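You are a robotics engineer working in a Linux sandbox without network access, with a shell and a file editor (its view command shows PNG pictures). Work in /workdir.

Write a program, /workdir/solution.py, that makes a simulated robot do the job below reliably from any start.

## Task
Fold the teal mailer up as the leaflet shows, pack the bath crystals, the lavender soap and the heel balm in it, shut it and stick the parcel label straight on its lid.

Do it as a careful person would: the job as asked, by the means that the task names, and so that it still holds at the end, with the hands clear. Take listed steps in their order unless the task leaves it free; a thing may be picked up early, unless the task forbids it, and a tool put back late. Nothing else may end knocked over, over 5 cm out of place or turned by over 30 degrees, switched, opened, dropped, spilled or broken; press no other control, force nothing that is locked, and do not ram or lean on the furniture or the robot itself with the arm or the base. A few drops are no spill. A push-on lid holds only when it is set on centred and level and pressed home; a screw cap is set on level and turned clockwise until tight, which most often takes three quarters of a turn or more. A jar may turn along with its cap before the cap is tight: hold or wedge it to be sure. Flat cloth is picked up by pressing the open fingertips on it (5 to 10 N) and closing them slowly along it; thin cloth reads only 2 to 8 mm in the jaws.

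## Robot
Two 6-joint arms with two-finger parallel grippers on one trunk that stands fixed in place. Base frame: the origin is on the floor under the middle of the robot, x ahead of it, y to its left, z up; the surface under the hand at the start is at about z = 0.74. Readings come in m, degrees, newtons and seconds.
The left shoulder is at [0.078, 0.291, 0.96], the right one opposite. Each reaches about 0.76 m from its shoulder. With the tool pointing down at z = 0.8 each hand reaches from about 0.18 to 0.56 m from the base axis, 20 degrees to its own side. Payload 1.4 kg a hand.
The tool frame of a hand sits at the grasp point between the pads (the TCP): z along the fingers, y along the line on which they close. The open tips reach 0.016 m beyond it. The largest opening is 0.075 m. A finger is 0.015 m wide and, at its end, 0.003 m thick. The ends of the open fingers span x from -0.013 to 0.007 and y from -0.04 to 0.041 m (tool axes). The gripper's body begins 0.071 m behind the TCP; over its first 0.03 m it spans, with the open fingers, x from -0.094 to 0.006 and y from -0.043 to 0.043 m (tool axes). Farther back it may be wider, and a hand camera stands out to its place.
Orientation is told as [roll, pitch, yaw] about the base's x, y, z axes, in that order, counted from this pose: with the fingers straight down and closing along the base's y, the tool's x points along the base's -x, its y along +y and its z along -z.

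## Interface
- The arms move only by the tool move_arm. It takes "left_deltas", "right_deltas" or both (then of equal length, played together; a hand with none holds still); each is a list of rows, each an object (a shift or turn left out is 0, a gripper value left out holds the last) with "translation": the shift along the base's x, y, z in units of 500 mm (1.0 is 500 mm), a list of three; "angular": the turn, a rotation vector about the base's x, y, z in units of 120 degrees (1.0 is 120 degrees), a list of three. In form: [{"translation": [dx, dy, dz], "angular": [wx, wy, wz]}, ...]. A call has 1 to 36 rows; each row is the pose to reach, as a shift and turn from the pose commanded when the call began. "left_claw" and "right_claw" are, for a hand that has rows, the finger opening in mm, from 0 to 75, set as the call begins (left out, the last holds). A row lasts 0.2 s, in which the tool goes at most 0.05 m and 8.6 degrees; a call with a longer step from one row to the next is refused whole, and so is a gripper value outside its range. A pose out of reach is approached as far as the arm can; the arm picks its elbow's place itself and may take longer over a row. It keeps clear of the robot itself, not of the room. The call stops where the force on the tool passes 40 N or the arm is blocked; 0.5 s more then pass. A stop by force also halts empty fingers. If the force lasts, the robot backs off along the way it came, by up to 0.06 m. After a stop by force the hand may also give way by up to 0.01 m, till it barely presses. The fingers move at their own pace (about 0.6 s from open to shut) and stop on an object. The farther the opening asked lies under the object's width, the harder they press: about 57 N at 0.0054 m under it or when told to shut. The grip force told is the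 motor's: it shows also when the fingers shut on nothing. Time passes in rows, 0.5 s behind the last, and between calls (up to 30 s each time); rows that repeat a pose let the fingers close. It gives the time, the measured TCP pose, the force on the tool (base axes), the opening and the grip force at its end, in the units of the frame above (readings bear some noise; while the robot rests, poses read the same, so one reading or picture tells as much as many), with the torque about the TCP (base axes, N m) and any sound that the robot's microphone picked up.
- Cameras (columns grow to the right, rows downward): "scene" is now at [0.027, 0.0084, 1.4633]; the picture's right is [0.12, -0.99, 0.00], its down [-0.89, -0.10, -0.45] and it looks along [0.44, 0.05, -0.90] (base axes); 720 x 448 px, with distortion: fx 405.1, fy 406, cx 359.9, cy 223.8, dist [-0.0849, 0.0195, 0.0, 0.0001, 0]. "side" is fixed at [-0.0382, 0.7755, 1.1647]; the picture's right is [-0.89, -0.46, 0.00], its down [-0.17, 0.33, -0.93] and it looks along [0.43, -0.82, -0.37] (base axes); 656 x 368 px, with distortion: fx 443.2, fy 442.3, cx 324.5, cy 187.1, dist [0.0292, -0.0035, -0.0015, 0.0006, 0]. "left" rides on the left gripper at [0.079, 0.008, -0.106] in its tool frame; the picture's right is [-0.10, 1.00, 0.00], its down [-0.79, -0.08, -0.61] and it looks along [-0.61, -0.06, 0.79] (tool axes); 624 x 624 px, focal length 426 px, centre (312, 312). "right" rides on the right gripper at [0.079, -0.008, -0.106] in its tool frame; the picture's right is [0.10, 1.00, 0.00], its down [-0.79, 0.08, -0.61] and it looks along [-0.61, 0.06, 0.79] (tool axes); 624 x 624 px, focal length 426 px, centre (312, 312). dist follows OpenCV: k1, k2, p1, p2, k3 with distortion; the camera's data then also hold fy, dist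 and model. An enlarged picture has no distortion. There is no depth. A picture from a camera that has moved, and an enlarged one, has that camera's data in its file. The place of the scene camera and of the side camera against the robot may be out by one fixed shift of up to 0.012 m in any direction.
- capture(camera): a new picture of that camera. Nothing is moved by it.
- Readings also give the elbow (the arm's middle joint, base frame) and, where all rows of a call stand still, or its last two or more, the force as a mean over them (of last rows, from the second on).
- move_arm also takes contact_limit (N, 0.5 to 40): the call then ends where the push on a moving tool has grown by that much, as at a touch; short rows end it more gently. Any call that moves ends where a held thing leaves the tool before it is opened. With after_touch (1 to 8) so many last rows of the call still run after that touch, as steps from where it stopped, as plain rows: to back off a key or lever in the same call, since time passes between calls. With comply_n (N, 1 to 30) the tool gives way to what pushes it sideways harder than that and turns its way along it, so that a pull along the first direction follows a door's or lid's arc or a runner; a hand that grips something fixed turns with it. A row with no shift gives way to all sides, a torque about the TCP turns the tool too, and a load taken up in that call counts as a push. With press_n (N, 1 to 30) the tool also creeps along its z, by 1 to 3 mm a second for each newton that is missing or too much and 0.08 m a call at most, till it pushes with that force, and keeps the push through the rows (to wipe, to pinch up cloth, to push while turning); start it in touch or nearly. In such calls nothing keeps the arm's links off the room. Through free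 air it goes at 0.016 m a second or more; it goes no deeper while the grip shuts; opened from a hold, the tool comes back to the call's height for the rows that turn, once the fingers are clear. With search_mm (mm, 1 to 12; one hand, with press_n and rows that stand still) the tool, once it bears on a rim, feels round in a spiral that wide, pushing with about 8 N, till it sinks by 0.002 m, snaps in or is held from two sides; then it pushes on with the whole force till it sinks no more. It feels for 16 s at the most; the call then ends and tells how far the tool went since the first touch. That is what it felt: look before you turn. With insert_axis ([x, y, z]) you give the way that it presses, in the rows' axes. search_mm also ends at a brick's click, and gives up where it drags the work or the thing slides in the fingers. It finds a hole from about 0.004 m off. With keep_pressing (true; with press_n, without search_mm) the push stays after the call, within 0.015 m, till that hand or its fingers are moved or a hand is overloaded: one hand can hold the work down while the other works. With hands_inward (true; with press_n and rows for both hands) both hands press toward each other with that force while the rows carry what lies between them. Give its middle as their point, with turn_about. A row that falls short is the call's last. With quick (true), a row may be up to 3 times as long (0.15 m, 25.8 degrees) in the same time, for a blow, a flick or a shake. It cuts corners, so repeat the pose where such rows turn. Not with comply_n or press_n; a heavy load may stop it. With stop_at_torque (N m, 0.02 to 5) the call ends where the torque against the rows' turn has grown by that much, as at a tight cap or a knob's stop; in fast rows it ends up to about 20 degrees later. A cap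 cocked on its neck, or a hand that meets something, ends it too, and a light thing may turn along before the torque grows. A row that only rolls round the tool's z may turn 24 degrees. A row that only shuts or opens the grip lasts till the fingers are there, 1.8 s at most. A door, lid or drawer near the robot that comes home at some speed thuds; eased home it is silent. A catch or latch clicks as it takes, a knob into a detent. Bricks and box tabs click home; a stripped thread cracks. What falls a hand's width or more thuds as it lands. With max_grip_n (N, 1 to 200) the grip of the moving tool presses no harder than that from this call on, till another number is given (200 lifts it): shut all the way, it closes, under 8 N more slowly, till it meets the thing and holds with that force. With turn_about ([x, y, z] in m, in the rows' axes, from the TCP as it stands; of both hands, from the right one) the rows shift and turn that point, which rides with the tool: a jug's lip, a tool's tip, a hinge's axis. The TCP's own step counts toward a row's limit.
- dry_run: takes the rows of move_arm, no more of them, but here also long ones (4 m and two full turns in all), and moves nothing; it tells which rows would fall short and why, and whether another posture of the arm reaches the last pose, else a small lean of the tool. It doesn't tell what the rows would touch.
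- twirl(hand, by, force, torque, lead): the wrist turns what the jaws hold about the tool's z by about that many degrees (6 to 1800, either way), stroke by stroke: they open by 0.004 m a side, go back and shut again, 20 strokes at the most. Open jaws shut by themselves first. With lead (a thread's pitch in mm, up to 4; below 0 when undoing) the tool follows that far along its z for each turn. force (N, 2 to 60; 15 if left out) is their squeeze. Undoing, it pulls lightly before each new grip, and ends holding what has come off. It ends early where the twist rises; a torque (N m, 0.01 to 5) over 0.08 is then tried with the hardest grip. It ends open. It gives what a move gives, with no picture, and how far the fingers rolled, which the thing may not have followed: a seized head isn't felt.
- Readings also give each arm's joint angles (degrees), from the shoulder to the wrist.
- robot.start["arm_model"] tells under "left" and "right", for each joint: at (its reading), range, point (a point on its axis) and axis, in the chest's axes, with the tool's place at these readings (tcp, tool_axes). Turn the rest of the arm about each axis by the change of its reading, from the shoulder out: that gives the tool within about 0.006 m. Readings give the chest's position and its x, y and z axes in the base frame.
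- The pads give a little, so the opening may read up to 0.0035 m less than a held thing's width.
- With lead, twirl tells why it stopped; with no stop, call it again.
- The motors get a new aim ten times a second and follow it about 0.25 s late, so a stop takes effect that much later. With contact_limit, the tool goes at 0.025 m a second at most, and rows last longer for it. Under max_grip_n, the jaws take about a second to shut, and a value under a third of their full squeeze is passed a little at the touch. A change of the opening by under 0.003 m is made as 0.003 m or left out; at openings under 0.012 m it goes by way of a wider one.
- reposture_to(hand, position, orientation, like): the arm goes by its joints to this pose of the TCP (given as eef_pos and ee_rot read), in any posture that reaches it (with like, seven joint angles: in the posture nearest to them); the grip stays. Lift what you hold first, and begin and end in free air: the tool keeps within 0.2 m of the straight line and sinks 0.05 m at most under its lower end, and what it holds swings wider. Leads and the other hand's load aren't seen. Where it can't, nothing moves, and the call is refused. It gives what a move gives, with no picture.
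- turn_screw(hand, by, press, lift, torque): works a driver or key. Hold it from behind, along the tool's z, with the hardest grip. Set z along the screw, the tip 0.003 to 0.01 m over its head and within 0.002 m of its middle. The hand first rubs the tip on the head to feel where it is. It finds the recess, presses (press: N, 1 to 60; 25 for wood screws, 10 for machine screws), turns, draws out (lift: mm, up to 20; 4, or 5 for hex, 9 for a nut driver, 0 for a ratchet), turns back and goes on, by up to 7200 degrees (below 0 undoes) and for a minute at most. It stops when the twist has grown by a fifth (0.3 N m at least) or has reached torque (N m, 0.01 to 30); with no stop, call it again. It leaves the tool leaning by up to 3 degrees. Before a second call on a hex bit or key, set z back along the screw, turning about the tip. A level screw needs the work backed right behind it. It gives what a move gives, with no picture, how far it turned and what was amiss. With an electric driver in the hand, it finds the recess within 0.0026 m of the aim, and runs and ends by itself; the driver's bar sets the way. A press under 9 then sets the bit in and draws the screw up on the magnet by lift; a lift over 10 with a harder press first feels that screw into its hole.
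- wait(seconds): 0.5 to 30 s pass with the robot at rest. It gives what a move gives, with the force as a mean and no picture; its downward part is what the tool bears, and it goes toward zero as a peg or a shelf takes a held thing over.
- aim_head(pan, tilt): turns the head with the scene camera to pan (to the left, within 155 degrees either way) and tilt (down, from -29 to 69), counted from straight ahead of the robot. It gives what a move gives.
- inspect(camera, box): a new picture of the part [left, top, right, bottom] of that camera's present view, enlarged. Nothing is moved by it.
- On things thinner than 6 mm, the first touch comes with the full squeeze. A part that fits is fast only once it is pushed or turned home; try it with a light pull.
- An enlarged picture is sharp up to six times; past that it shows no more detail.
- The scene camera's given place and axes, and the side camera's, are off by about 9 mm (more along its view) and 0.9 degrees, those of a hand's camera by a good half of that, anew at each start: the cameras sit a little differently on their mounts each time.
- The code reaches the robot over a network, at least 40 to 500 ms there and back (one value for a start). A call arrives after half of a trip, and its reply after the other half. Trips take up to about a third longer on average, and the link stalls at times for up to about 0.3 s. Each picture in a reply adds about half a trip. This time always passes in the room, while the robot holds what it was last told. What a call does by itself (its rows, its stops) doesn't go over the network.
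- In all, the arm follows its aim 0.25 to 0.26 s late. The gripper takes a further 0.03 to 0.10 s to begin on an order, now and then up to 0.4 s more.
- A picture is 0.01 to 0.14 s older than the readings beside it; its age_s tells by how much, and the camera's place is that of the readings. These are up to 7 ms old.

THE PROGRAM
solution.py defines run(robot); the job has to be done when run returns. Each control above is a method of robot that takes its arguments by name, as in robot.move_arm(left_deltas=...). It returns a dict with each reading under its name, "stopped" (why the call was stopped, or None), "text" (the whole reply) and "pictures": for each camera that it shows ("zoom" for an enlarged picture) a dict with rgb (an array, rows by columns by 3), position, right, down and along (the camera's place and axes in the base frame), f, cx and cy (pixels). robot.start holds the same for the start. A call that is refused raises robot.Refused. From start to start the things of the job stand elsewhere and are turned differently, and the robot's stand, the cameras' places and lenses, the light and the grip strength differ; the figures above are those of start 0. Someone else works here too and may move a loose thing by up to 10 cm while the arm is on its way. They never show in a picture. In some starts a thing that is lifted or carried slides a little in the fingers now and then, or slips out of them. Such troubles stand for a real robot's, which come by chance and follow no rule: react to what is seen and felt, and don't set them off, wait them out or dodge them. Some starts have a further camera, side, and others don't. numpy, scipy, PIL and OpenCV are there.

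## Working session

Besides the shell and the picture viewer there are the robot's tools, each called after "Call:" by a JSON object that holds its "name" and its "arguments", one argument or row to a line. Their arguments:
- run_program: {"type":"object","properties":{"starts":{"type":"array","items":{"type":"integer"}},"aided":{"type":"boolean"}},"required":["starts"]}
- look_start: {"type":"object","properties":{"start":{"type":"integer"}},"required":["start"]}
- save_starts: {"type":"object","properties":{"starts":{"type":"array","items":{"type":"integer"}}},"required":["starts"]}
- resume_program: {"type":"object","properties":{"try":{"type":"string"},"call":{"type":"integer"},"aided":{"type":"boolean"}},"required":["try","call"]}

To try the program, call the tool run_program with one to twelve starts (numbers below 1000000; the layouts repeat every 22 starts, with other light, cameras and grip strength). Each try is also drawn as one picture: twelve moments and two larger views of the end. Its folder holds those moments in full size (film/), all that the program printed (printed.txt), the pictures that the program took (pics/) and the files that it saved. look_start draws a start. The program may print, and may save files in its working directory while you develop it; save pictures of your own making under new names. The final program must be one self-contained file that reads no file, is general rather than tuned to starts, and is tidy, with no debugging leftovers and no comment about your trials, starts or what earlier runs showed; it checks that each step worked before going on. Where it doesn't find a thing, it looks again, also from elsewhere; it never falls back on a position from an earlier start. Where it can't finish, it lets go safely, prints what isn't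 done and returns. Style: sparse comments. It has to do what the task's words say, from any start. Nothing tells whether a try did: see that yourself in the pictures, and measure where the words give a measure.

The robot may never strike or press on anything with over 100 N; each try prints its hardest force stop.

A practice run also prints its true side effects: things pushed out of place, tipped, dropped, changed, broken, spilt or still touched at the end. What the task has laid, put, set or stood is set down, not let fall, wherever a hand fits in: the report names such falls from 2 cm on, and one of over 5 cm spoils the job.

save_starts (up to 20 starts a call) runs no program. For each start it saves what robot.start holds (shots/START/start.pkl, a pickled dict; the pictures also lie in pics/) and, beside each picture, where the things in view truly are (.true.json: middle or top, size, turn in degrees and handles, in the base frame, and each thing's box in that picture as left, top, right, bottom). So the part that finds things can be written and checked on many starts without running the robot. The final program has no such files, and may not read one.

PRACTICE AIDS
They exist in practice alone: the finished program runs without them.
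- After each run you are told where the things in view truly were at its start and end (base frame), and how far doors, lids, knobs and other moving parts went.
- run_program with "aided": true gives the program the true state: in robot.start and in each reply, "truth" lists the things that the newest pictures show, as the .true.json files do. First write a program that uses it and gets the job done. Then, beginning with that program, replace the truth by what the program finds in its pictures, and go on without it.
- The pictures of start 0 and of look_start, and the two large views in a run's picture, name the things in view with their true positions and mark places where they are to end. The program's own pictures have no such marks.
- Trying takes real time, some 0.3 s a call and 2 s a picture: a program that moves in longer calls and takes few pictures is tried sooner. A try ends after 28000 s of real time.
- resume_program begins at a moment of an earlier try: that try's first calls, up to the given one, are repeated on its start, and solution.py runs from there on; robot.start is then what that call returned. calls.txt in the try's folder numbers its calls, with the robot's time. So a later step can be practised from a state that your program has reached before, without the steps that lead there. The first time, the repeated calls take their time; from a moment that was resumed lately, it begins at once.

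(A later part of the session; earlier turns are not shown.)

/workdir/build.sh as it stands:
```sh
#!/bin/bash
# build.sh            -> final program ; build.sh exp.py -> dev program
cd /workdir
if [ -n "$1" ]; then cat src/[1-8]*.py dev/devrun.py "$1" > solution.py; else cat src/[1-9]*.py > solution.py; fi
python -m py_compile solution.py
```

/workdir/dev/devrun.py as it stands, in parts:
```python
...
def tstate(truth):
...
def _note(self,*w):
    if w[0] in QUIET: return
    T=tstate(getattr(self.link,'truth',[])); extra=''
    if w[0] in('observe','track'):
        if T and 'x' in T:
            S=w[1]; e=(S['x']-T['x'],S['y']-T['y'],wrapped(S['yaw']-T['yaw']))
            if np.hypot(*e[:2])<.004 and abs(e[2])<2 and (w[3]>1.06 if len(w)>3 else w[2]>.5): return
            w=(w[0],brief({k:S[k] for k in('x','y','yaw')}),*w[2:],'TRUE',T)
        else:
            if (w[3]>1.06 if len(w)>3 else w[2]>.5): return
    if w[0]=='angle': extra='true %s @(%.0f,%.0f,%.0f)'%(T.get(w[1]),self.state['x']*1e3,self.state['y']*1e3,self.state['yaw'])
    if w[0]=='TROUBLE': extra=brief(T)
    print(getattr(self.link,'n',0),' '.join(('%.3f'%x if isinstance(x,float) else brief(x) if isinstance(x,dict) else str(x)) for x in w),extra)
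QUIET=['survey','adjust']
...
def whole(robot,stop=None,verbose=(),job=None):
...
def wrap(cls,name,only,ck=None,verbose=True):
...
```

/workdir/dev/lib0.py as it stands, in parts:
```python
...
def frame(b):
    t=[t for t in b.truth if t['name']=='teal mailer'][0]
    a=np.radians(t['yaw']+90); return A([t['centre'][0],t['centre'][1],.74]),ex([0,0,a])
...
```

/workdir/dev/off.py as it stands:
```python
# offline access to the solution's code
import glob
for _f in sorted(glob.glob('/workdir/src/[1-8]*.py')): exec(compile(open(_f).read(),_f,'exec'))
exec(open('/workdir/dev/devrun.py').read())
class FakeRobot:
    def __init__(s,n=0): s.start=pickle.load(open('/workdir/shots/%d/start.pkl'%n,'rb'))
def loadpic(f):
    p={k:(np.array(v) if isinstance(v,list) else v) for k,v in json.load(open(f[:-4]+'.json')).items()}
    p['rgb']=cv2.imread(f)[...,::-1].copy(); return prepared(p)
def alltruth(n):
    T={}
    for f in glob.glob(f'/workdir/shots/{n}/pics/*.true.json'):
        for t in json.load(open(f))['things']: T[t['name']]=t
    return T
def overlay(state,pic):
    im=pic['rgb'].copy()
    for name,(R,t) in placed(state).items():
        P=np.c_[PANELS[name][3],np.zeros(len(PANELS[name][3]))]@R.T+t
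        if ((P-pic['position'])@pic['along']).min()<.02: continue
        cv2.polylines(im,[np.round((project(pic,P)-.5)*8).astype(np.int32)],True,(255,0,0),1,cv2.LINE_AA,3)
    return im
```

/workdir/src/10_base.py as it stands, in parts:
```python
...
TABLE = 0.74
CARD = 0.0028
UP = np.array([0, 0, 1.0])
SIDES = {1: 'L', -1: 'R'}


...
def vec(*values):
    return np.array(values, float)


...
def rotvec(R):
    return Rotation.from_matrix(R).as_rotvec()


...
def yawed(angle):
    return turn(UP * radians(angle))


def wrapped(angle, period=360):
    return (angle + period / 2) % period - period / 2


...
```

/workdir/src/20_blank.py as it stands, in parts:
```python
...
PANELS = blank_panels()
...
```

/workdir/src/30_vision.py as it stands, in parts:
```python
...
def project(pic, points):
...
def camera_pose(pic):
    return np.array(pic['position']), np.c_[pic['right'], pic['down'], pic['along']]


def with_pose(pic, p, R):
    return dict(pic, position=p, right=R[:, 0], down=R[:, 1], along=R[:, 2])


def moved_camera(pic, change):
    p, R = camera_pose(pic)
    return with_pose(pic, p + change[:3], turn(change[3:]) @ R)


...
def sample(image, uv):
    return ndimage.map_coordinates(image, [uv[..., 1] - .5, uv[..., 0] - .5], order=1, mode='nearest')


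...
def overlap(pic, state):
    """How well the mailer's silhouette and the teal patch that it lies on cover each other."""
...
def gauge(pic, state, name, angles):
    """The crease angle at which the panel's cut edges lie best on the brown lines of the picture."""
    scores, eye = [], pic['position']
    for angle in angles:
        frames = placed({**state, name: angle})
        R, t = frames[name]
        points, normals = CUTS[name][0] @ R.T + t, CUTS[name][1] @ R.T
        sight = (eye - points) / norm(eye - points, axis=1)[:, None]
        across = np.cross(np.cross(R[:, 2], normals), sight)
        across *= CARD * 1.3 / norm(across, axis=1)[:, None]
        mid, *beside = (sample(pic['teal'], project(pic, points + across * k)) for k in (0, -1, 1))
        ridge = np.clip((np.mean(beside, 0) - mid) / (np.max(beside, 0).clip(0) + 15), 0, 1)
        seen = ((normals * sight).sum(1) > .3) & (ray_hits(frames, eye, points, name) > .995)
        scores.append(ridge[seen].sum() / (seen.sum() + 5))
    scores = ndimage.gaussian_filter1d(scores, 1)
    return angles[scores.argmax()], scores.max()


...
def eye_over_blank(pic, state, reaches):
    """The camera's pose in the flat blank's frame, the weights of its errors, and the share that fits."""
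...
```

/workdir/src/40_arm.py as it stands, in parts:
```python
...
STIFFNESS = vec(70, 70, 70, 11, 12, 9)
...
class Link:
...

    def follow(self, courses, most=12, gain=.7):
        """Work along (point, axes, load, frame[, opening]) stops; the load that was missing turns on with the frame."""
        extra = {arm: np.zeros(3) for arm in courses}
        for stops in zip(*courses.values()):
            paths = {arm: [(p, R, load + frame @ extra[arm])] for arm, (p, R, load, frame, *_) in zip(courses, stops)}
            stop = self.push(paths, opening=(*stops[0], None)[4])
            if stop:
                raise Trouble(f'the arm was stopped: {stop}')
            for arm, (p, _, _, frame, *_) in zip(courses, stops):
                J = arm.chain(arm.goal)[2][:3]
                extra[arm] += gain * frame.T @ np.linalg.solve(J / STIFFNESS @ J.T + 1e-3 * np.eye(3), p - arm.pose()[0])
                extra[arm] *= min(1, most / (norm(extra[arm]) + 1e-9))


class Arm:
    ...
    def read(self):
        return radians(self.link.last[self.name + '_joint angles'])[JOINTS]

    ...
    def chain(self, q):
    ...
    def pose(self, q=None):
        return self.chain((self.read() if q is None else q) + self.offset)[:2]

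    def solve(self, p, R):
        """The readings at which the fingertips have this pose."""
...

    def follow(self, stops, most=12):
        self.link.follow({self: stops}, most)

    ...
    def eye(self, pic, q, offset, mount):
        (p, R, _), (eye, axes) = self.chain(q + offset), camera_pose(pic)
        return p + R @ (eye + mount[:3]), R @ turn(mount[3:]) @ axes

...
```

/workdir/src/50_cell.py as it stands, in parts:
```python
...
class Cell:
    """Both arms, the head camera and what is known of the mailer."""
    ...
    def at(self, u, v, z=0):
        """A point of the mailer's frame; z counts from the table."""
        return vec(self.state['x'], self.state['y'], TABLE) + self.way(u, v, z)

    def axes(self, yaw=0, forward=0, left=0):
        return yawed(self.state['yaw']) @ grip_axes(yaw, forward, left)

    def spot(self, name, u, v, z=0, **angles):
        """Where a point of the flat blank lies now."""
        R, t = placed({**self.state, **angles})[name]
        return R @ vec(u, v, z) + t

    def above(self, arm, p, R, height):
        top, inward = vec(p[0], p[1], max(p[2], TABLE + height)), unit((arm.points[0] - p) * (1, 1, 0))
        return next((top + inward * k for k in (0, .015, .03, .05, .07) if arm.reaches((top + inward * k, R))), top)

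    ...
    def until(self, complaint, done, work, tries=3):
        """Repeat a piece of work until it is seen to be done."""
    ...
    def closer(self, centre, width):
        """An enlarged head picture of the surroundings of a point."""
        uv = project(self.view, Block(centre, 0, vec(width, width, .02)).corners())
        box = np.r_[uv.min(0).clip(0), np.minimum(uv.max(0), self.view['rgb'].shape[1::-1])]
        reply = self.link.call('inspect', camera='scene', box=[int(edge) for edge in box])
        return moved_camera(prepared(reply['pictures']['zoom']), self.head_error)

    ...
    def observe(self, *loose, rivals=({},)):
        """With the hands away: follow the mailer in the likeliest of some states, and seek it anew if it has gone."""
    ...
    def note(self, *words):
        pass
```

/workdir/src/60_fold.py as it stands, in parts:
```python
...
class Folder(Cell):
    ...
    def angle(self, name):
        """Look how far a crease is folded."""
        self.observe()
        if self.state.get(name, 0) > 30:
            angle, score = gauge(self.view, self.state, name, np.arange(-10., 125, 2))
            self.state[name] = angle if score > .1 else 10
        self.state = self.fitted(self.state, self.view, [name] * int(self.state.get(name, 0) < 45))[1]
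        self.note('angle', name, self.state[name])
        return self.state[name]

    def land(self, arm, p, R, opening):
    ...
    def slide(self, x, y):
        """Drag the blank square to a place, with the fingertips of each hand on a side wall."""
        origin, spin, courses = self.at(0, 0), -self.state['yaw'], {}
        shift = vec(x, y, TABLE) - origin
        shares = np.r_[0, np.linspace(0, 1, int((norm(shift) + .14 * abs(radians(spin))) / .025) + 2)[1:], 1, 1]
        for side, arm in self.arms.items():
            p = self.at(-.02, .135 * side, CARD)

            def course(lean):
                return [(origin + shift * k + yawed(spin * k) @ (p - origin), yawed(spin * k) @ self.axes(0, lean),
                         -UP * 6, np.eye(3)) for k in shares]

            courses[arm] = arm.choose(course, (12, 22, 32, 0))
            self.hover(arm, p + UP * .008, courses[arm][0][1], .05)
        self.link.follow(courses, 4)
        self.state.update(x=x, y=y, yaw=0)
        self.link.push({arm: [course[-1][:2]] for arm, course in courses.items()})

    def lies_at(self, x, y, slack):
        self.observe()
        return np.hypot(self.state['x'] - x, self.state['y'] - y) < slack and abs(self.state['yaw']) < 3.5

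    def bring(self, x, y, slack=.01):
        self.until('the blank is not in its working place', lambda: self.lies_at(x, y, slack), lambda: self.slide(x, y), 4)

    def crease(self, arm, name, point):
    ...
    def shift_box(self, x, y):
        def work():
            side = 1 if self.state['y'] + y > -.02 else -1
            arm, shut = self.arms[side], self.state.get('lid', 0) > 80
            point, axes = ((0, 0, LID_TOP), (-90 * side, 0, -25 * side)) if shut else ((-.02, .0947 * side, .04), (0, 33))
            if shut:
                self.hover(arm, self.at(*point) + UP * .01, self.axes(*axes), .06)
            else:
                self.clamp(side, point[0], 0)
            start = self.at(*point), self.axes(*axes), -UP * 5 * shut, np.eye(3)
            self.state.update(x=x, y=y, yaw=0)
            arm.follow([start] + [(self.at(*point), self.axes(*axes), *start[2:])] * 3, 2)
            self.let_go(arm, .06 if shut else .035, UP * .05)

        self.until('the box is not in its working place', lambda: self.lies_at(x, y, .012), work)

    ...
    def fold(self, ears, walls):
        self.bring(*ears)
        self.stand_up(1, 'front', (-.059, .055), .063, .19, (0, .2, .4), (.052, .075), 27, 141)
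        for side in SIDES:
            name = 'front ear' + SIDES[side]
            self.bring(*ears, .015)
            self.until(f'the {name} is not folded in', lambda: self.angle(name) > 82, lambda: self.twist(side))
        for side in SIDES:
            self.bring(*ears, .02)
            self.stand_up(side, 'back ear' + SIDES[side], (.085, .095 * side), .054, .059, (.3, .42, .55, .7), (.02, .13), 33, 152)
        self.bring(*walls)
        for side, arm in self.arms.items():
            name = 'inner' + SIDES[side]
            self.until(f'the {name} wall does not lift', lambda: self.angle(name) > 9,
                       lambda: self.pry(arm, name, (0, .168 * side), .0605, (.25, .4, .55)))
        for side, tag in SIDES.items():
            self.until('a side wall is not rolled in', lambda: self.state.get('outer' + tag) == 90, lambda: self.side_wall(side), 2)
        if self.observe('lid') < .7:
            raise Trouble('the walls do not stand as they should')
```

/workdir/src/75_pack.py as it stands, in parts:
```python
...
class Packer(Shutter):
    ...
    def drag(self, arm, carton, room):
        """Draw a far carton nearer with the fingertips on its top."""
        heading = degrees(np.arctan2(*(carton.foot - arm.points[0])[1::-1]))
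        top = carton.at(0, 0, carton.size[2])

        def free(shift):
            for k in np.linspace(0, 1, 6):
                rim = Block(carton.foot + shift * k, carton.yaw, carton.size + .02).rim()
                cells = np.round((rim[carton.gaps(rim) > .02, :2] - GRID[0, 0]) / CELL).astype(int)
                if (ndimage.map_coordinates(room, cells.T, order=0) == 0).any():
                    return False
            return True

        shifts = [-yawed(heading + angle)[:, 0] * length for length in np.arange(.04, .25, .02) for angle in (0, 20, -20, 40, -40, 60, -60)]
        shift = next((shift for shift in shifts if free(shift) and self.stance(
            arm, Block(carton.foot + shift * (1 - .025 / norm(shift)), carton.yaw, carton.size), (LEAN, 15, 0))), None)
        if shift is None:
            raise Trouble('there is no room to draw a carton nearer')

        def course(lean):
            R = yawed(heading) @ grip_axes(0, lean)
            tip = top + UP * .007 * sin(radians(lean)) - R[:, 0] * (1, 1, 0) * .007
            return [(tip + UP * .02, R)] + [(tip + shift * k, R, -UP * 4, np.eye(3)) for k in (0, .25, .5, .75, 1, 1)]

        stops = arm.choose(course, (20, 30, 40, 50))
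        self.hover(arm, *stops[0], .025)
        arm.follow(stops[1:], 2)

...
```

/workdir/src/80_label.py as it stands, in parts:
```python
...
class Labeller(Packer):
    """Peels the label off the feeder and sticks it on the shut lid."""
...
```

View /workdir/pics/m.png

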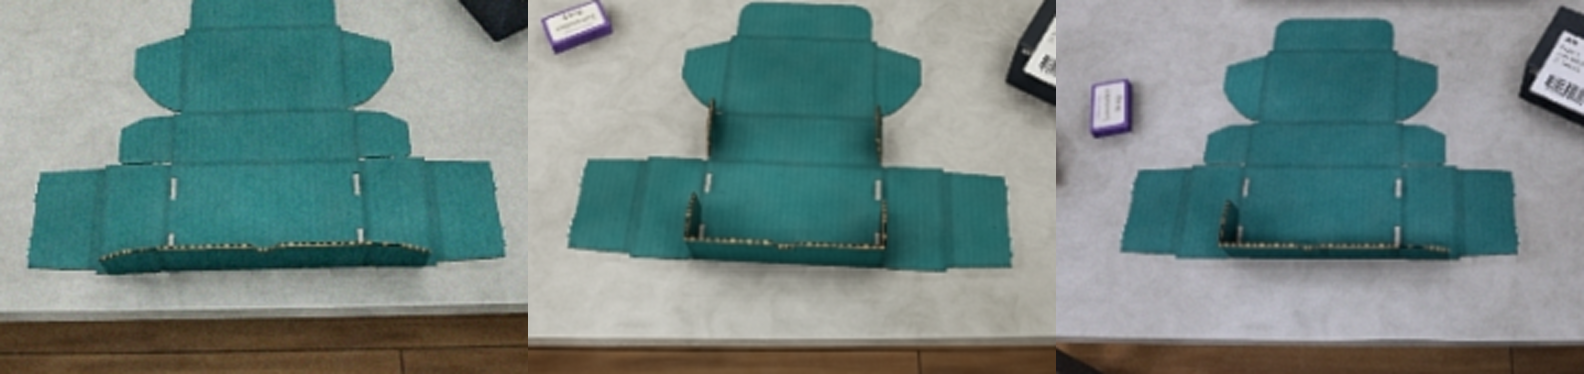

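```bash
cd /workdir; cat > dev/recal.py <<'EOF'
exec(open('/workdir/dev/off.py').read())
def load(run,n):
    job=Cell(FakeRobot(n%22)); job.link.job=job; job.verbose=False
    d,arms,_,_=pickle.load(open('runs/%s/ck_cal.pkl'%run,'rb')); job.state=d['state']; job.head_error=d['head_error']
    st=job.link.robot.start; mounts={}
    for s,a in job.arms.items():
        (p,R,_),(eye,axes)=a.chain(a.read()),camera_pose(st['pictures'][a.name]); mounts[a.name]=(R.T@(eye-p),R.T@axes)
    files=sorted(glob.glob('runs/%s/pics/*.png'%run))[4:]; shots=[]
    for f in files:
        cam=f.split('_')[-1][:-4]
        if cam=='zoom': break
        pic=loadpic(f)
        if cam=='scene':
            if shots: break
            shots.append((None,pic,None,eye_over_blank(moved_camera(pic,job.head_error),job.state,(10,6,4,3,3)))); continue
        s=1 if cam=='left' else -1; a=job.arms[s]; eye,axes=camera_pose(pic); m=mounts[cam]
        R=Rotation.from_matrix(axes@m[1].T).as_matrix(); a.offset=np.zeros(6); q=a.solve(eye-R@m[0],R)
        raw=with_pose(pic,*m); est=with_pose(raw,*a.eye(raw,q,arms[s]['offset'],arms[s]['mount']))
        found=eye_over_blank(est,job.state,(14,10,6,4,3))
        if found[3]>.35: shots.append((s,{k:raw[k] for k in('position','right','down','along')},q,found))
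    shots[0]=(None,{k:shots[0][1][k] for k in('position','right','down','along')},None,shots[0][3])
    T=alltruth(n%22); c=T['teal mailer']['centre']; 
    best=min((np.sum([norm((vec(*T[k]['centre'])-c)[:2]-(yawed(y)@vec(u,v,0))[:2])**2 for k,u,v in[('teal mailer left inner wall',0,.199),('teal mailer right inner wall',0,-.199),('teal mailer left wall top',0,.1647),('teal mailer right wall top',0,-.1647),('teal mailer left outer wall',0,.13),('teal mailer right outer wall',0,-.13)] if k in T]),y) for y in wrapped(T['teal mailer']['yaw']+90)+np.arange(-.5,.51,.05))
    return shots,(c[0],c[1],best[1]),job.state
if __name__=='__main__':
    out={}
    for n in range(1,9): out[n]=load('091_start%d'%n,n); print(n,len(out[n][0]),out[n][1])
    pickle.dump(out,open('dev/cal.pkl','wb'))
EOF
python dev/recal.py | sed 's/np.float..//g'
cat > dev/recal2.py <<'EOF'
exec(open('/workdir/dev/off.py').read())
D=pickle.load(open('dev/cal.pkl','rb'))
def fit(n,sig,truth=False,mean=None):
    shots,T,st=D[n]; job=Cell(FakeRobot(n%22)); sigma=np.r_[1,1,60,sig[:12],sig[:12],sig[12:]]; slots={1:3,-1:15}
    m=np.zeros(33) if mean is None else mean
    def misses(z):
        x=z*sigma; origin,frame,parts=vec(x[0],x[1],TABLE),yawed(x[2]),[z[3:]-m[3:]/sigma[3:]]
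        if truth: parts.append((x[:3]-T)/(.0004,.0004,.15))
        for s,pic,q,(p,R,weight,_) in shots:
            if s: eye,axes=job.arms[s].eye(pic,q,*x[slots[s]:slots[s]+12].reshape(2,6))
            else: eye,axes=camera_pose(moved_camera(pic,x[27:]))
            parts.append(weight@np.r_[frame.T@(eye-origin)-p,rotvec(frame.T@axes@R.T)])
        return np.concatenate(parts)
    f=optimize.least_squares(misses,np.r_[T,np.zeros(30)]/sigma,max_nfev=8); x=f.x*sigma
    return x,np.sum(f.fun**2),(x[:3]-T)*(1e3,1e3,1)
S0=np.r_[[.04]*6,[.004]*3,[.008]*3,[.012]*3,[.015]*3]
if __name__=='__main__':
    np.set_printoptions(precision=1); X=[]
    for n in D:
        x,c,_=fit(n,S0,True); _,c0,e=fit(n,S0); X.append(x)
        print(n,'chi %.0f/%.0f'%(c,c0),'err',e,'L',degrees(x[3:9]),'R',degrees(x[15:21]),'head',x[27:30]*1e3,degrees(x[30:]))
    X=np.array(X); O=np.r_[X[:,3:15],X[:,15:27]]
    print('mean',degrees(O.mean(0)[:6]),'sd',degrees(O.std(0)[:6]),'mount',O.std(0)[6:9]*1e3,degrees(O.std(0)[9:]))
EOF
python dev/recal2.py
```

```text
1 15 (0.469, -0.024, (2.05))
2 16 (0.46, -0.075, (-19.65))
3 15 (0.436, 0.049, (-30.35))
4 14 (0.464, 0.093, (34.35))
5 15 (0.426, 0.035, (-2.9000000000000004))
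6 15 (0.402, 0.114, (-28.65))
7 15 (0.43, 0.1, (-26.8))
8 17 (0.362, 0.006, (16.25))
1 chi 111/59 err [  0.4 -16.2  -2.3] L [ 1.1 -2.1  3.2 -3.9  0.7  1.1] R [-1.4  2.1 -2.2  3.2 -1.6 -1.3] head [-10.3   1.3   4.4] [-0.7  0.6 -0.5]
2 chi 75/59 err [-4.5 -4.3 -0.6] L [ 0.6  0.   0.6 -0.7  1.9  2.4] R [-0.1  1.4 -1.4  1.7  1.2  0.7] head [ 9.6 -9.4 16.6] [ 0.3 -0.1 -0.2]
3 chi 54/45 err [-4.5 -0.4 -0.1] L [ 0.4  0.6 -0.3  1.1  2.2  3.5] R [-0.5  0.9 -0.2  0.4 -1.1 -3.9] head [ 3.2 -1.6  2.7] [ 0.8  0.5 -0.5]
4 chi 161/69 err [-12.9  -3.9  -0.2] L [-1.   2.3 -2.2  3.1 -0.8 -1.6] R [-0.4  2.8 -2.4  4.6  3.1 -2.1] head [-8.9  7.3 16.9] [ 0.8  0.4 -0.9]
5 chi 95/64 err [-5.8 -5.1 -1.1] L [ 0.8 -0.   0.3 -0.7  1.9  0.5] R [-0.7  1.6 -1.2  2.5  0.3  0. ] head [15.1  3.2 -6.4] [-0.2 -1.2 -0. ]
6 chi 71/34 err [-9.5  3.9  0.3] L [-0.1  1.3 -1.3  1.8  1.   1.9] R [-0.   0.1  0.   0.6  0.8  0.2] head [ 11.7  -1.2 -10. ] [0.1 0.3 0. ]
7 chi 89/43 err [-9.9  4.   0.2] L [-0.3  1.7 -1.3  2.   0.4 -1.1] R [-0.9  1.2 -0.7  1.7 -0.3  0.6] head [ 2.8  1.9 -9.4] [-0.1  0.1  0.3]
8 chi 84/62 err [ 4.7 -6.3 -0.7] L [ 1.  -1.3  2.4 -3.4  1.4  3. ] R [ 0.4  0.4 -0.1 -0.6 -0.  -3.8] head [14.1  7.  -3.4] [ 0.1  0.5 -0.1]
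mean [-0.1  0.8 -0.4  0.8  0.7  0. ] sd [0.7 1.2 1.5 2.2 1.2 2.1] mount [3.1 2.1 4. ] [0.3 0.3 0.1]
```

```bash
cd /workdir; grep -v "^$\|pick\|aside\|observe\|track" runs/091_start5/log.txt | cut -c1-150 | sed 's/np.float64//g'; for s in 1 2 3 4 6 7 8; do grep "pry\|TROUBLE\|pick" runs/091_start$s/log.txt | cut -c1-110 | sed "s/^/$s: /"; done
```

```text
CK cal 50 | est (419,30,-4.0)  | true (426,35,-3.0) 
51 places 0.266 [0.41 0.02 0.  ] [0.39 0.05 0.  ] [0.39 0.   0.  ] 
CK room 120 | est (419,30,-4.0)  | true (426,35,-3.0) 
135 angle front 1.425 true None @(418,23,-2)
149 pry front 2 4 
152 angle front 15.157 true None @(419,22,-3)
184 angle front 84.000 true 83.68468443064262 @(422,24,-4)
213 angle front earL 1.484 true -1.1 @(419,22,-3)
242 angle front earL 94.000 true 90.8 @(419,22,-3)
242 angle front earR 0.634 true -1.1 @(419,22,-3)
268 angle front earR 92.000 true 90.4 @(420,22,-3)
268 angle back earL -1.095 true 0.7 @(420,22,-3)
277 pry back earL 2 2 
280 angle back earL 15.680 true 16.6 @(420,26,-2)
311 angle back earL 94.000 true 94.3 @(421,26,-2)
311 angle back earR -1.531 true None @(421,26,-2)
320 pry back earR 2 2 
323 angle back earR 14.170 true None @(421,22,-2)
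354 angle back earR 92.000 true None @(421,22,-2)
385 angle innerL 0.352 true 0.0 @(399,49,-2)
393 pry innerL 2 2 
396 angle innerL 13.874 true 14.0 @(399,52,-2)
396 angle innerR -0.458 true -0.0 @(399,52,-2)
404 pry innerR 2 2 
407 angle innerR 12.786 true 14.6 @(399,49,-2)
CK wall 407 | est (399,49,-2.0) beL=94 front=84 feL=94 innerL=14 innerR=13 | true (405,54,-1.0) beL=94 front=77 innerL=14 innerR=15
469 seat 0.008 27.000 0 
483 seat 0.008 32.500 0 
497 seat 0.008 32.300 0 
536 seat 0.009 28.500 0 
550 seat 0.009 30.400 2 
CK wall564 564 | est (404,44,-2.5) innerR=13 | true (408,52,-1.0) innerR=15
608 seat 0.009 30.700 2 
CK fold 625 | est (406,50,-1.6)  | true (410,54,0.0) 
643 in box bath crystals 0 1.000 -1.000 
665 in box bath crystals 1017 0.008 0.060 
666 in box lavender soap 0 1.000 -1.000 
676 TROUBLE the carton slipped out of the fingers (395,4,1.0) 
681 in box lavender soap 0 1.000 -1.000 
704 in box lavender soap 776 -0.056 -0.008 
705 in box heel balm 0 1.000 -1.000 
726 in box heel balm 779 0.008 0.049 
CK pack 726 | est (389,-0,-0.0)  | true (395,4,1.0) 
   T bath crystals [ 4. 38. 11.] 1 0
   T lavender soap [  4. -28.  11.] -179 0
   T heel balm [ 8. 33. 27.] -178 0
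   T parcel label [  65. -389.   75.] -111 0
726 angle wingL 1.005 true 1.1 @(389,-0,-0)
760 angle wingL 94.000 true 95.3 @(386,0,-0)
760 angle wingR 0.970 true 0.6 @(386,0,-0)
792 angle wingR 90.000 true 92.0 @(385,-3,0)
792 angle tuck 1.406 true None @(386,-3,0)
825 angle tuck 80.000 true None @(387,-3,0)
825 angle lid -11.883 true -13.35092995665228 @(387,-2,0)
842 angle lid 20.506 true 19.376581581424873 @(373,-2,2)
842 angle lid 20.485 true 19.376581581424873 @(373,-2,2)
CK tilt 842 | est (373,-2,2.1) lid=20 tuck=80 wingL=94 wingR=90 | true (378,2,3.0) lid=19 wingL=92 wingR=92
880 side [((0.4148936170212766), (50.41337402825331)), ((0.5190476190476191), (72.5252972694827)), (
883 angle lid 90.025 true 92.2865678280624 @(372,2,2)
CK close 883 | est (372,2,2.3) lid=91 tuck=89 wingL=94 wingR=90 | true (377,5,3.0) lid=92 wingL=92
929 label -0.000 -0.023 -0.753 
945 label -0.000 -0.023 -0.741 
CK stick 945 | est (383,-4,1.4) lid=91 tuck=89 wingL=94 wingR=90 | true (389,1,3.0) lid=92 wingR=92
   T bath crystals [ 6. 37. 11.] 1 0
   T lavender soap [ -0. -28.  11.] -178 0
   T heel balm [ 9. 32. 27.] -178 0
   T parcel label [  7. -19.  65.] -89 2
DONE 945 t=2019 real 2287
1: 57 pick lavender soap [0.4125 0.3005 0.74  ] 36.773 [-0.0013  0.0003  0.    ] 36.441 
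1: 82 pick bath crystals [0.6599 0.1739 0.74  ] 170.029 [ 0.0063 -0.0013  0.    ] 170.052 
2: 60 pick lavender soap [0.4619 0.2028 0.74  ] 99.863 [-0.0011  0.0016  0.    ] 99.865 
3: 57 pick heel balm [ 0.3724 -0.2801  0.74  ] 93.601 [-0.0031 -0.0019  0.    ] 94.887 
4: 56 pick heel balm [ 0.4328 -0.1872  0.74  ] 101.144 [-0.0068 -0.0053  0.    ] 101.500 
4: 79 pick bath crystals [0.6446 0.3791 0.74  ] 33.245 [0.0037 0.0007 0.    ] 32.822 
4: 175 pry front 2 3 
6: 57 pick heel balm [ 0.558 -0.135  0.74 ] 14.465 [0.0016 0.0005 0.    ] 13.824 
6: 120 pry front 2 2 
6: 242 pry back earL 2 2 
6: 285 pry back earR 2 2 
7: 57 pick bath crystals [0.4383 0.3896 0.74  ] 62.468 [-0.0027  0.0006  0.    ] 62.262 
7: 118 pry front 2 2 
7: 211 pry back earL 2 2 
7: 253 pry back earR 2 2 
8: 63 pick lavender soap [0.4199 0.4216 0.74  ] 9.887 [0.0003 0.0015 0.    ] 10.000 
8: 84 pick bath crystals [0.5485 0.2875 0.74  ] 11.643 [ 0.0003 -0.0001  0.    ] 11.756 
8: 150 pry front 1 4 
8: 222 TROUBLE the left hand has no proper hold (383,123,0.0) front=82
8: 242 TROUBLE the left hand has no proper hold (383,123,0.0) front=82
```

```bash
cd /workdir; cat > dev/sub.py <<'EOF'
def sub(p,a,b):
    p='/workdir/src/'+[f for f in __import__('os').listdir('/workdir/src') if f.startswith(p)][0]
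    s=open(p).read(); assert s.count(a)==1,(p,a,s.count(a)); open(p,'w').write(s.replace(a,b))
EOF
python - <<'EOF'
exec(open('/workdir/dev/sub.py').read())
sub('40',"def follow(self, courses, most=12, gain=.7):","def follow(self, courses, most=12, ways=(1, 1, 1)):")
sub('40',"extra[arm] += gain * frame.T @ np.linalg.solve(J / STIFFNESS @ J.T + 1e-3 * np.eye(3), p - arm.pose()[0])",
 "missing = np.linalg.solve(J / STIFFNESS @ J.T + 1e-3 * np.eye(3), (p - arm.pose()[0]) * ways)\n                extra[arm] += .7 * frame.T @ (missing * ways)")
sub('40',"""    def follow(self, stops, most=12):
        self.link.follow({self: stops}, most)""","""    def follow(self, stops, most=12, ways=(1, 1, 1)):
        self.link.follow({self: stops}, most, ways)""")
sub('10',"UP = np.array([0, 0, 1.0])\n","UP = np.array([0, 0, 1.0])\nLEVEL = np.array([1, 1, 0])\n")
sub('60',"""            p = self.at(-.02, .135 * side, CARD)

            def course(lean):
                return [(origin + shift * k + yawed(spin * k) @ (p - origin), yawed(spin * k) @ self.axes(0, lean),
                         -UP * 6, np.eye(3)) for k in shares]
""","""            p = self.at(-.02, .135 * side, CARD)
            way = shift + yawed(spin) @ (p - origin) - (p - origin)
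            pull = 1.5 * way / max(norm(way), .01)

            def course(lean):
                return [(origin + shift * k + yawed(spin * k) @ (p - origin), yawed(spin * k) @ self.axes(0, lean),
                         pull * (k > 0) - UP * 6, np.eye(3)) for k in shares]
""")
sub('60',"self.link.follow(courses, 4)","self.link.follow(courses, 4, LEVEL)")
sub('60',"""    def lies_at(self, x, y, slack):
        self.observe()
        return np.hypot(self.state['x'] - x, self.state['y'] - y) < slack and abs(self.state['yaw']) < 3.5

    def bring(self, x, y, slack=.01):
        self.until('the blank is not in its working place', lambda: self.lies_at(x, y, slack), lambda: self.slide(x, y), 4)
""","""    def settle_at(self, x, y, slack, move):
        \"\"\"Move the mailer until it lies square at a place, asking a little less each time.\"\"\"
        slacks = iter(slack + .003 * np.arange(9))

        def there():
            self.observe()
            slack = next(slacks)
            return np.hypot(self.state['x'] - x, self.state['y'] - y) < slack and abs(self.state['yaw']) < 2 + 130 * slack

        self.until('the mailer is not in its working place', there, move, 5)

    def bring(self, x, y, slack=.006):
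        self.settle_at(x, y, slack, lambda: self.slide(x, y))
""")
sub('60',"self.until('the box is not in its working place', lambda: self.lies_at(x, y, .012), work)","self.settle_at(x, y, .01, work)")
sub('60',"* 3, 2)\n","* 3, 3, LEVEL)\n")
sub('60',"self.bring(*ears, .015)","self.bring(*ears, .018)")
sub('60',"""        if self.state.get(name, 0) > 30:
            angle, score = gauge(self.view, self.state, name, np.arange(-10., 125, 2))
            self.state[name] = angle if score > .1 else 10
""","""        if self.state.get(name, 0) > 30:
            angles = np.arange(-10., 125, 2)
            fits = np.array([overlap(self.view, {**self.state, name: angle}) for angle in angles])
            lines = gauge(self.closer(self.spot(name, *PANELS[name][3].mean(0)), .24), self.state, name, angles)
            self.note('dump', name, angles, fits, lines)
            self.state[name] = angles[(np.minimum(fits + .003 - fits.max(), 0) * 30 + lines - .0006 * abs(angles - self.state[name])).argmax()]
""")
sub('30','"""The crease angle at which the panel\'s cut edges lie best on the brown lines of the picture."""','"""For each crease angle, how well the panel\'s cut edges lie on brown lines in the teal."""')
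sub('30',"""        mid, *beside = (sample(pic['teal'], project(pic, points + across * k)) for k in (0, -1, 1))
        ridge = np.clip((np.mean(beside, 0) - mid) / (np.max(beside, 0).clip(0) + 15), 0, 1)
""","""        mid, *beside = (sample(pic['teal'], project(pic, points + across * k)) for k in (0, -1, 1))
        ridge = np.clip((np.mean(beside, 0) - mid) / (np.max(beside, 0).clip(0) + 15), 0, 1) * (np.max(beside, 0) > 12)
""")
sub('30',"""    scores = ndimage.gaussian_filter1d(scores, 1)
    return angles[scores.argmax()], scores.max()
""","""    return ndimage.gaussian_filter1d(scores, 1)
""")
sub('75',"arm.follow(stops[1:], 2)","arm.follow(stops[1:], 3, LEVEL)")
s=open('/workdir/dev/devrun.py').read()
s=s.replace("    if w[0] in QUIET: return\n","""    if w[0] in QUIET: return
    if w[0]=='dump':
        _,name,A,F,Ls=w; k=np.argmax(Ls); self.dump=' line %.2f@%d fit-ok %d..%d'%(Ls[k],A[k],*A[F>F.max()-.003][[0,-1]])
        pickle.dump((w,self.state,self.head_error,tstate(getattr(self.link,'truth',[]))),open('gauge%d.pkl'%self.link.n,'wb')); return
""").replace("self.state['y']*1e3,self.state['yaw'])\n    if w[0]=='TROUBLE'","self.state['y']*1e3,self.state['yaw'])+self.__dict__.pop('dump','')\n    if w[0]=='TROUBLE'")
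s=s.replace("""            if np.hypot(*e[:2])<.004 and abs(e[2])<2 and""","""            e=np.array(e); e,self.e0=e-getattr(self,'e0',0),e
            if np.hypot(*e[:2])<.004 and abs(e[2])<2 and""")
s+='''
def logged(robot,job=None,**k):
    so=sys.stdout; sys.stdout=open('log.txt','w',buffering=1)
    try: whole(robot,job=job,**k)
    except Exception: print('FAILED crash'); traceback.print_exc(file=sys.stdout)
    sys.stdout=so
    print(''.join(l[:150]+'\\n' for l in open('log.txt').read().split('\\n') if 'DONE' in l or 'FAILED' in l))
'''
open('/workdir/dev/devrun.py','w').write(s)
EOF
sed -i 's/\* (1, 1, 0)/* LEVEL/g' src/*.py; grep -n "lies_at" src/*; cat > dev/e.py <<'EOF'
def run(robot):
    wrap(Shutter,'shut',['lid','tuck'],'tilt')
    wrap(Folder,'side_wall',['front','back','outerL','topL','innerL','outerR','topR','innerR','front earL','front earR','back earL','back earR'],'wall')
    logged(robot)
EOF
./build.sh dev/e.py; cat > dev/t.py <<'EOF'
exec(open('/workdir/dev/off.py').read())
cases=[(4,dict(x=.416,y=.025,yaw=.2,front=83),'front'),(6,{'x':.410,'y':.033,'yaw':-2.5,'front':84,'front earL':90,'front earR':90,'back earL':96,'back earR':94},'back earR'),
(8,{'x':.389,'y':.115,'yaw':-.7,'front':82,'front earL':94},'front earL'),(8,{'x':.389,'y':.115,'yaw':-.7,'front':82,'front earL':94,'front earR':94},'front earR'),(8,{'x':.389,'y':.115,'yaw':-.7,'front':82,'front earL':94,'back earR':94},'back earR')]
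for n,st,name in cases:
    job=Labeller(FakeRobot(n)); job.link.job=job
    d=pickle.load(open('runs/091_start%d/ck_room.pkl'%n,'rb'))[0]
    job.view=moved_camera(loadpic(sorted(glob.glob('runs/091_start%d/pics/*_scene.png'%n))[-1]),d['head_error']); job.state=st
    job.observe=lambda:0; job.closer=lambda *a:job.view; os.chdir('/tmp'); job.link.n=0; t=time.time(); job.angle(name); os.chdir('/workdir'); print(time.time()-t)
EOF
python dev/t.py
```

```text
0 angle front 84.000 true None @(416,25,0) line 0.16@84 fit-ok 64..124
1.2226898670196533
0 angle back earR 98.000 true None @(410,33,-2) line 0.08@98 fit-ok 86..124
1.6467010974884033
0 angle front earL 92.000 true None @(389,115,-1) line 0.10@92 fit-ok -10..124
1.4677045345306396
0 angle front earR 96.000 true None @(389,115,-1) line 0.10@-4 fit-ok -10..124
1.8540222644805908
0 angle back earR -3.059 true None @(389,115,-1) line 0.05@0 fit-ok -10..10
1.8354694843292236
```

```bash
cd /workdir; sed -i 's/lines - .0006 \* abs/lines - .0004 * abs/' src/60_fold.py; ./build.sh dev/e.py
```

```text
(no output)
```

Call:
{"name": "run_program", "arguments": {
  "starts": [1,2,3,4,6,7,8,9,16,18],
  "aided": true
}}

```text
start 1: the program ran to its end; ended at 1760 s after 868 calls; force stops 1, the hardest at 42 N; side effects: none; picture: runs/092_start1/film.png
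truly, at the start (base frame, m): teal mailer middle [0.469, -0.024, 0.742], turned -88.0 degrees; bath crystals middle [0.651, 0.196, 0.748], turned 172.0 degrees; teal mailer inside top [0.473, -0.024, 0.743], turned -88.0 degrees; lavender soap middle [0.399, 0.313, 0.748], turned 39.0 degrees; heel balm middle [0.417, -0.327, 0.748], turned 36.0 degrees; parcel label middle [0.643, -0.303, 0.815], turned -100.0 degrees; teal mailer left front ear middle [0.376, 0.093, 0.742], turned to -0.0 degrees (shut 90.0, open 0.0); teal mailer front wall middle [0.379, -0.028, 0.742], turned to 0.0 degrees (shut 90.0, open 0.0); teal mailer left outer wall middle [0.465, 0.105, 0.742], turned to -0.0 degrees (shut 90.0, open 0.0); teal mailer left wall top middle [0.463, 0.14, 0.742], turned to 0.0 degrees (shut 90.0, open 0.0); teal mailer left inner wall middle [0.462, 0.175, 0.741], turned to 0.0 degrees (shut 90.0, open 0.0); teal mailer left back ear middle [0.554, 0.1, 0.742], turned to 0.0 degrees (shut 90.0, open 0.0); teal mailer right front ear middle [0.385, -0.149, 0.742], turned to -0.0 degrees (shut 90.0, open 0.0); teal mailer back wall middle [0.56, -0.021, 0.741], turned to 0.0 degrees (shut 90.0, open 0.0); teal mailer right outer wall middle [0.474, -0.154, 0.741], turned to -0.0 degrees (shut 90.0, open 0.0); teal mailer left lid wing middle [0.645, 0.092, 0.742], turned to 0.0 degrees (shut 90.0, open 0.0)
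truly, at the end (base frame, m): teal mailer middle [0.386, 0.008, 0.741], turned -86.0 degrees; bath crystals middle [0.386, 0.039, 0.751], turned -177.0 degrees; teal mailer inside top [0.39, 0.008, 0.743], turned -86.0 degrees; lavender soap middle [0.389, -0.024, 0.751], turned 4.0 degrees; heel balm middle [0.386, 0.035, 0.767], turned 4.0 degrees; parcel label middle [0.397, -0.014, 0.805], turned -86.0 degrees; teal mailer right wall top middle [0.393, -0.087, 0.805], turned to 89.1 degrees (shut 90.0, open 0.0); teal mailer right front ear middle [0.36, -0.089, 0.772], turned to 89.5 degrees (shut 90.0, open 0.0); teal mailer left wall top middle [0.38, 0.103, 0.805], turned to 85.9 degrees (shut 90.0, open 0.0); teal mailer right outer wall middle [0.393, -0.09, 0.773], turned to 89.6 degrees (shut 90.0, open 0.0); teal mailer left front ear middle [0.347, 0.101, 0.772], turned to 89.5 degrees (shut 90.0, open 0.0); teal mailer right inner wall middle [0.393, -0.083, 0.774], turned to 90.3 degrees (shut 90.0, open 0.0); teal mailer right lid wing middle [0.393, -0.078, 0.779], turned to 91.1 degrees (shut 90.0, open 0.0); teal mailer left outer wall middle [0.38, 0.106, 0.773], turned to 89.6 degrees (shut 90.0, open 0.0); teal mailer left inner wall middle [0.38, 0.099, 0.774], turned to 93.4 degrees (shut 90.0, open 0.0); teal mailer right back ear middle [0.425, -0.085, 0.771], turned to 89.5 degrees (shut 90.0, open 0.0)
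truly, parts that move: teal mailer left front ear turns from 90 (shut) to 0 (open) degrees: -0 at the start, -9.5 to 151.2 on the way, 89.5 at the end; teal mailer front wall turns from 90 (shut) to 0 (open) degrees: 0 at the start, 0 to 139.4 on the way, 89.4 at the end; teal mailer left outer wall turns from 90 (shut) to 0 (open) degrees: -0 at the start, -0.1 to 90.5 on the way, 89.6 at the end; teal mailer left wall top turns from 90 (shut) to 0 (open) degrees: 0 at the start, -0.1 to 89.3 on the way, 85.9 at the end; teal mailer left inner wall turns from 90 (shut) to 0 (open) degrees: 0 at the start, 0 to 123.6 on the way, 93.4 at the end; teal mailer left back ear turns from 90 (shut) to 0 (open) degrees: 0 at the start, 0 to 156.8 on the way, 89.5 at the end; teal mailer right front ear turns from 90 (shut) to 0 (open) degrees: -0 at the start, -9.5 to 151.4 on the way, 89.5 at the end; teal mailer back wall turns from 90 (shut) to 0 (open) degrees: 0 at the start, 0 to 91.2 on the way, 90.8 at the end
DONE 868 t=1758 real 2195

start 2: the program ran to its end; ended at 1723 s after 831 calls; force stops 0; side effects: none; picture: runs/092_start2/film.png
truly, at the start (base frame, m): teal mailer middle [0.46, -0.075, 0.741], turned -110.0 degrees; bath crystals middle [0.606, 0.224, 0.748], turned -6.0 degrees; teal mailer inside top [0.463, -0.077, 0.743], turned -110.0 degrees; lavender soap middle [0.464, 0.207, 0.748], turned 101.0 degrees; heel balm middle [0.33, -0.368, 0.748], turned -67.0 degrees; parcel label middle [0.554, -0.35, 0.815], turned -91.0 degrees; teal mailer front wall middle [0.375, -0.045, 0.741], turned to 0.0 degrees (shut 90.0, open 0.0); teal mailer left front ear middle [0.416, 0.069, 0.741], turned to -0.0 degrees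 (shut 90.0, open 0.0); teal mailer right front ear middle [0.335, -0.16, 0.741], turned to -0.0 degrees (shut 90.0, open 0.0); teal mailer right outer wall middle [0.416, -0.198, 0.741], turned to -0.0 degrees (shut 90.0, open 0.0); teal mailer right wall top middle [0.404, -0.231, 0.741], turned to 0.0 degrees (shut 90.0, open 0.0); teal mailer right inner wall middle [0.393, -0.263, 0.741], turned to 0.0 degrees (shut 90.0, open 0.0); teal mailer left outer wall middle [0.503, 0.047, 0.741], turned to -0.0 degrees (shut 90.0, open 0.0); teal mailer left wall top middle [0.515, 0.08, 0.741], turned to 0.0 degrees (shut 90.0, open 0.0); teal mailer left inner wall middle [0.527, 0.112, 0.741], turned to 0.0 degrees (shut 90.0, open 0.0); teal mailer right back ear middle [0.503, -0.219, 0.741], turned to 0.0 degrees (shut 90.0, open 0.0)
truly, at the end (base frame, m): teal mailer middle [0.393, -0.003, 0.741], turned -90.0 degrees; bath crystals middle [0.395, 0.03, 0.751], turned -1.0 degrees; teal mailer inside top [0.397, -0.003, 0.743], turned -90.0 degrees; lavender soap middle [0.384, -0.036, 0.751], turned 178.0 degrees; heel balm middle [0.396, 0.025, 0.767], turned 0.0 degrees; parcel label middle [0.401, -0.024, 0.805], turned -90.0 degrees; label feeder middle [0.587, -0.35, 0.777], turned -91.0 degrees; teal mailer right wall top middle [0.393, -0.098, 0.805], turned to 89.4 degrees (shut 90.0, open 0.0); teal mailer right front ear middle [0.36, -0.098, 0.772], turned to 89.5 degrees (shut 90.0, open 0.0); teal mailer left wall top middle [0.393, 0.092, 0.805], turned to 85.8 degrees (shut 90.0, open 0.0); teal mailer right outer wall middle [0.393, -0.102, 0.773], turned to 89.6 degrees (shut 90.0, open 0.0); teal mailer right inner wall middle [0.393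, -0.094, 0.774], turned to 90.0 degrees (shut 90.0, open 0.0); teal mailer left front ear middle [0.36, 0.092, 0.772], turned to 89.5 degrees (shut 90.0, open 0.0); teal mailer right lid wing middle [0.394, -0.088, 0.779], turned to 94.5 degrees (shut 90.0, open 0.0); teal mailer left outer wall middle [0.393, 0.095, 0.773], turned to 89.6 degrees (shut 90.0, open 0.0); teal mailer right back ear middle [0.425, -0.098, 0.771], turned to 89.5 degrees (shut 90.0, open 0.0)
truly, parts that move: teal mailer front wall turns from 90 (shut) to 0 (open) degrees: 0 at the start, 0 to 138.8 on the way, 89.4 at the end; teal mailer left front ear turns from 90 (shut) to 0 (open) degrees: -0 at the start, -8.2 to 151.7 on the way, 89.5 at the end; teal mailer right front ear turns from 90 (shut) to 0 (open) degrees: -0 at the start, -8.2 to 150.8 on the way, 89.5 at the end; teal mailer right outer wall turns from 90 (shut) to 0 (open) degrees: -0 at the start, -0.1 to 90.4 on the way, 89.6 at the end; teal mailer right wall top turns from 90 (shut) to 0 (open) degrees: 0 at the start, 0 to 99 on the way, 89.4 at the end; teal mailer right inner wall turns from 90 (shut) to 0 (open) degrees: 0 at the start, 0 to 107.3 on the way, 90 at the end; teal mailer left outer wall turns from 90 (shut) to 0 (open) degrees: -0 at the start, -0.1 to 90.8 on the way, 89.6 at the end; teal mailer left wall top turns from 90 (shut) to 0 (open) degrees: 0 at the start, -0.1 to 89.3 on the way, 85.8 at the end
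DONE 831 t=1722 real 2178

start 3: the program ran to its end; ended at 1759 s after 876 calls; force stops 0; side effects: gift box lid is still touched; gift box flap is still touched; picture: runs/092_start3/film.png
truly, at the start (base frame, m): teal mailer middle [0.436, 0.049, 0.741], turned -120.0 degrees; bath crystals middle [0.625, 0.349, 0.748], turned -175.0 degrees; teal mailer inside top [0.44, 0.047, 0.743], turned -120.0 degrees; lavender soap middle [0.386, 0.401, 0.748], turned 61.0 degrees; heel balm middle [0.377, -0.28, 0.748], turned 94.0 degrees; parcel label middle [0.518, -0.328, 0.815], turned -87.0 degrees; teal mailer front wall middle [0.358, 0.094, 0.741], turned to 0.0 degrees (shut 90.0, open 0.0); teal mailer right inner wall middle [0.336, -0.123, 0.741], turned to 0.0 degrees (shut 90.0, open 0.0); teal mailer right wall top middle [0.353, -0.094, 0.741], turned to 0.0 degrees (shut 90.0, open 0.0); teal mailer right front ear middle [0.298, -0.011, 0.741], turned to -0.0 degrees (shut 90.0, open 0.0); teal mailer left front ear middle [0.421, 0.198, 0.741], turned to -0.0 degrees (shut 90.0, open 0.0); teal mailer right outer wall middle [0.371, -0.064, 0.741], turned to -0.0 degrees (shut 90.0, open 0.0); teal mailer left outer wall middle [0.502, 0.161, 0.741], turned to -0.0 degrees (shut 90.0, open 0.0); teal mailer right back ear middle [0.452, -0.101, 0.741], turned to 0.0 degrees (shut 90.0, open 0.0); teal mailer left wall top middle [0.52, 0.191, 0.741], turned to 0.0 degrees (shut 90.0, open 0.0); teal mailer left inner wall middle [0.537, 0.22, 0.741], turned to 0.0 degrees (shut 90.0, open 0.0)
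truly, at the end (base frame, m): teal mailer middle [0.251, 0.42, 0.855], turned 4.0 degrees; bath crystals middle [0.221, 0.423, 0.875], turned -90.0 degrees; teal mailer inside top [0.252, 0.424, 0.857], turned 4.0 degrees; lavender soap middle [0.285, 0.427, 0.857], turned 90.0 degrees; heel balm middle [0.231, 0.422, 0.889], turned 90.0 degrees; parcel label middle [0.518, -0.328, 0.815], turned -87.0 degrees; teal mailer lid middle [0.285, 0.441, 0.978], turned to 10.5 degrees (shut 90.0, open 0.0); teal mailer tuck flap middle [0.297, 0.399, 1.008], turned to 114.5 degrees (shut 90.0, open 0.0); teal mailer left lid wing middle [0.201, 0.413, 0.994], turned to 90.0 degrees (shut 90.0, open 0.0); teal mailer back wall middle [0.26, 0.471, 0.899], turned to 89.1 degrees (shut 90.0, open 0.0); teal mailer right lid wing middle [0.366, 0.425, 0.946], turned to 95.1 degrees (shut 90.0, open 0.0); teal mailer left wall top middle [0.178, 0.398, 0.94], turned to 86.8 degrees (shut 90.0, open 0.0); teal mailer right wall top middle [0.361, 0.412, 0.887], turned to 89.9 degrees (shut 90.0, open 0.0); teal mailer front wall middle [0.26, 0.356, 0.869], turned to 89.5 degrees (shut 90.0, open 0.0); teal mailer left inner wall middle [0.173, 0.406, 0.91], turned to 92.5 degrees (shut 90.0, open 0.0); teal mailer left back ear middle [0.169, 0.438, 0.918], turned to 89.5 degrees (shut 90.0, open 0.0)
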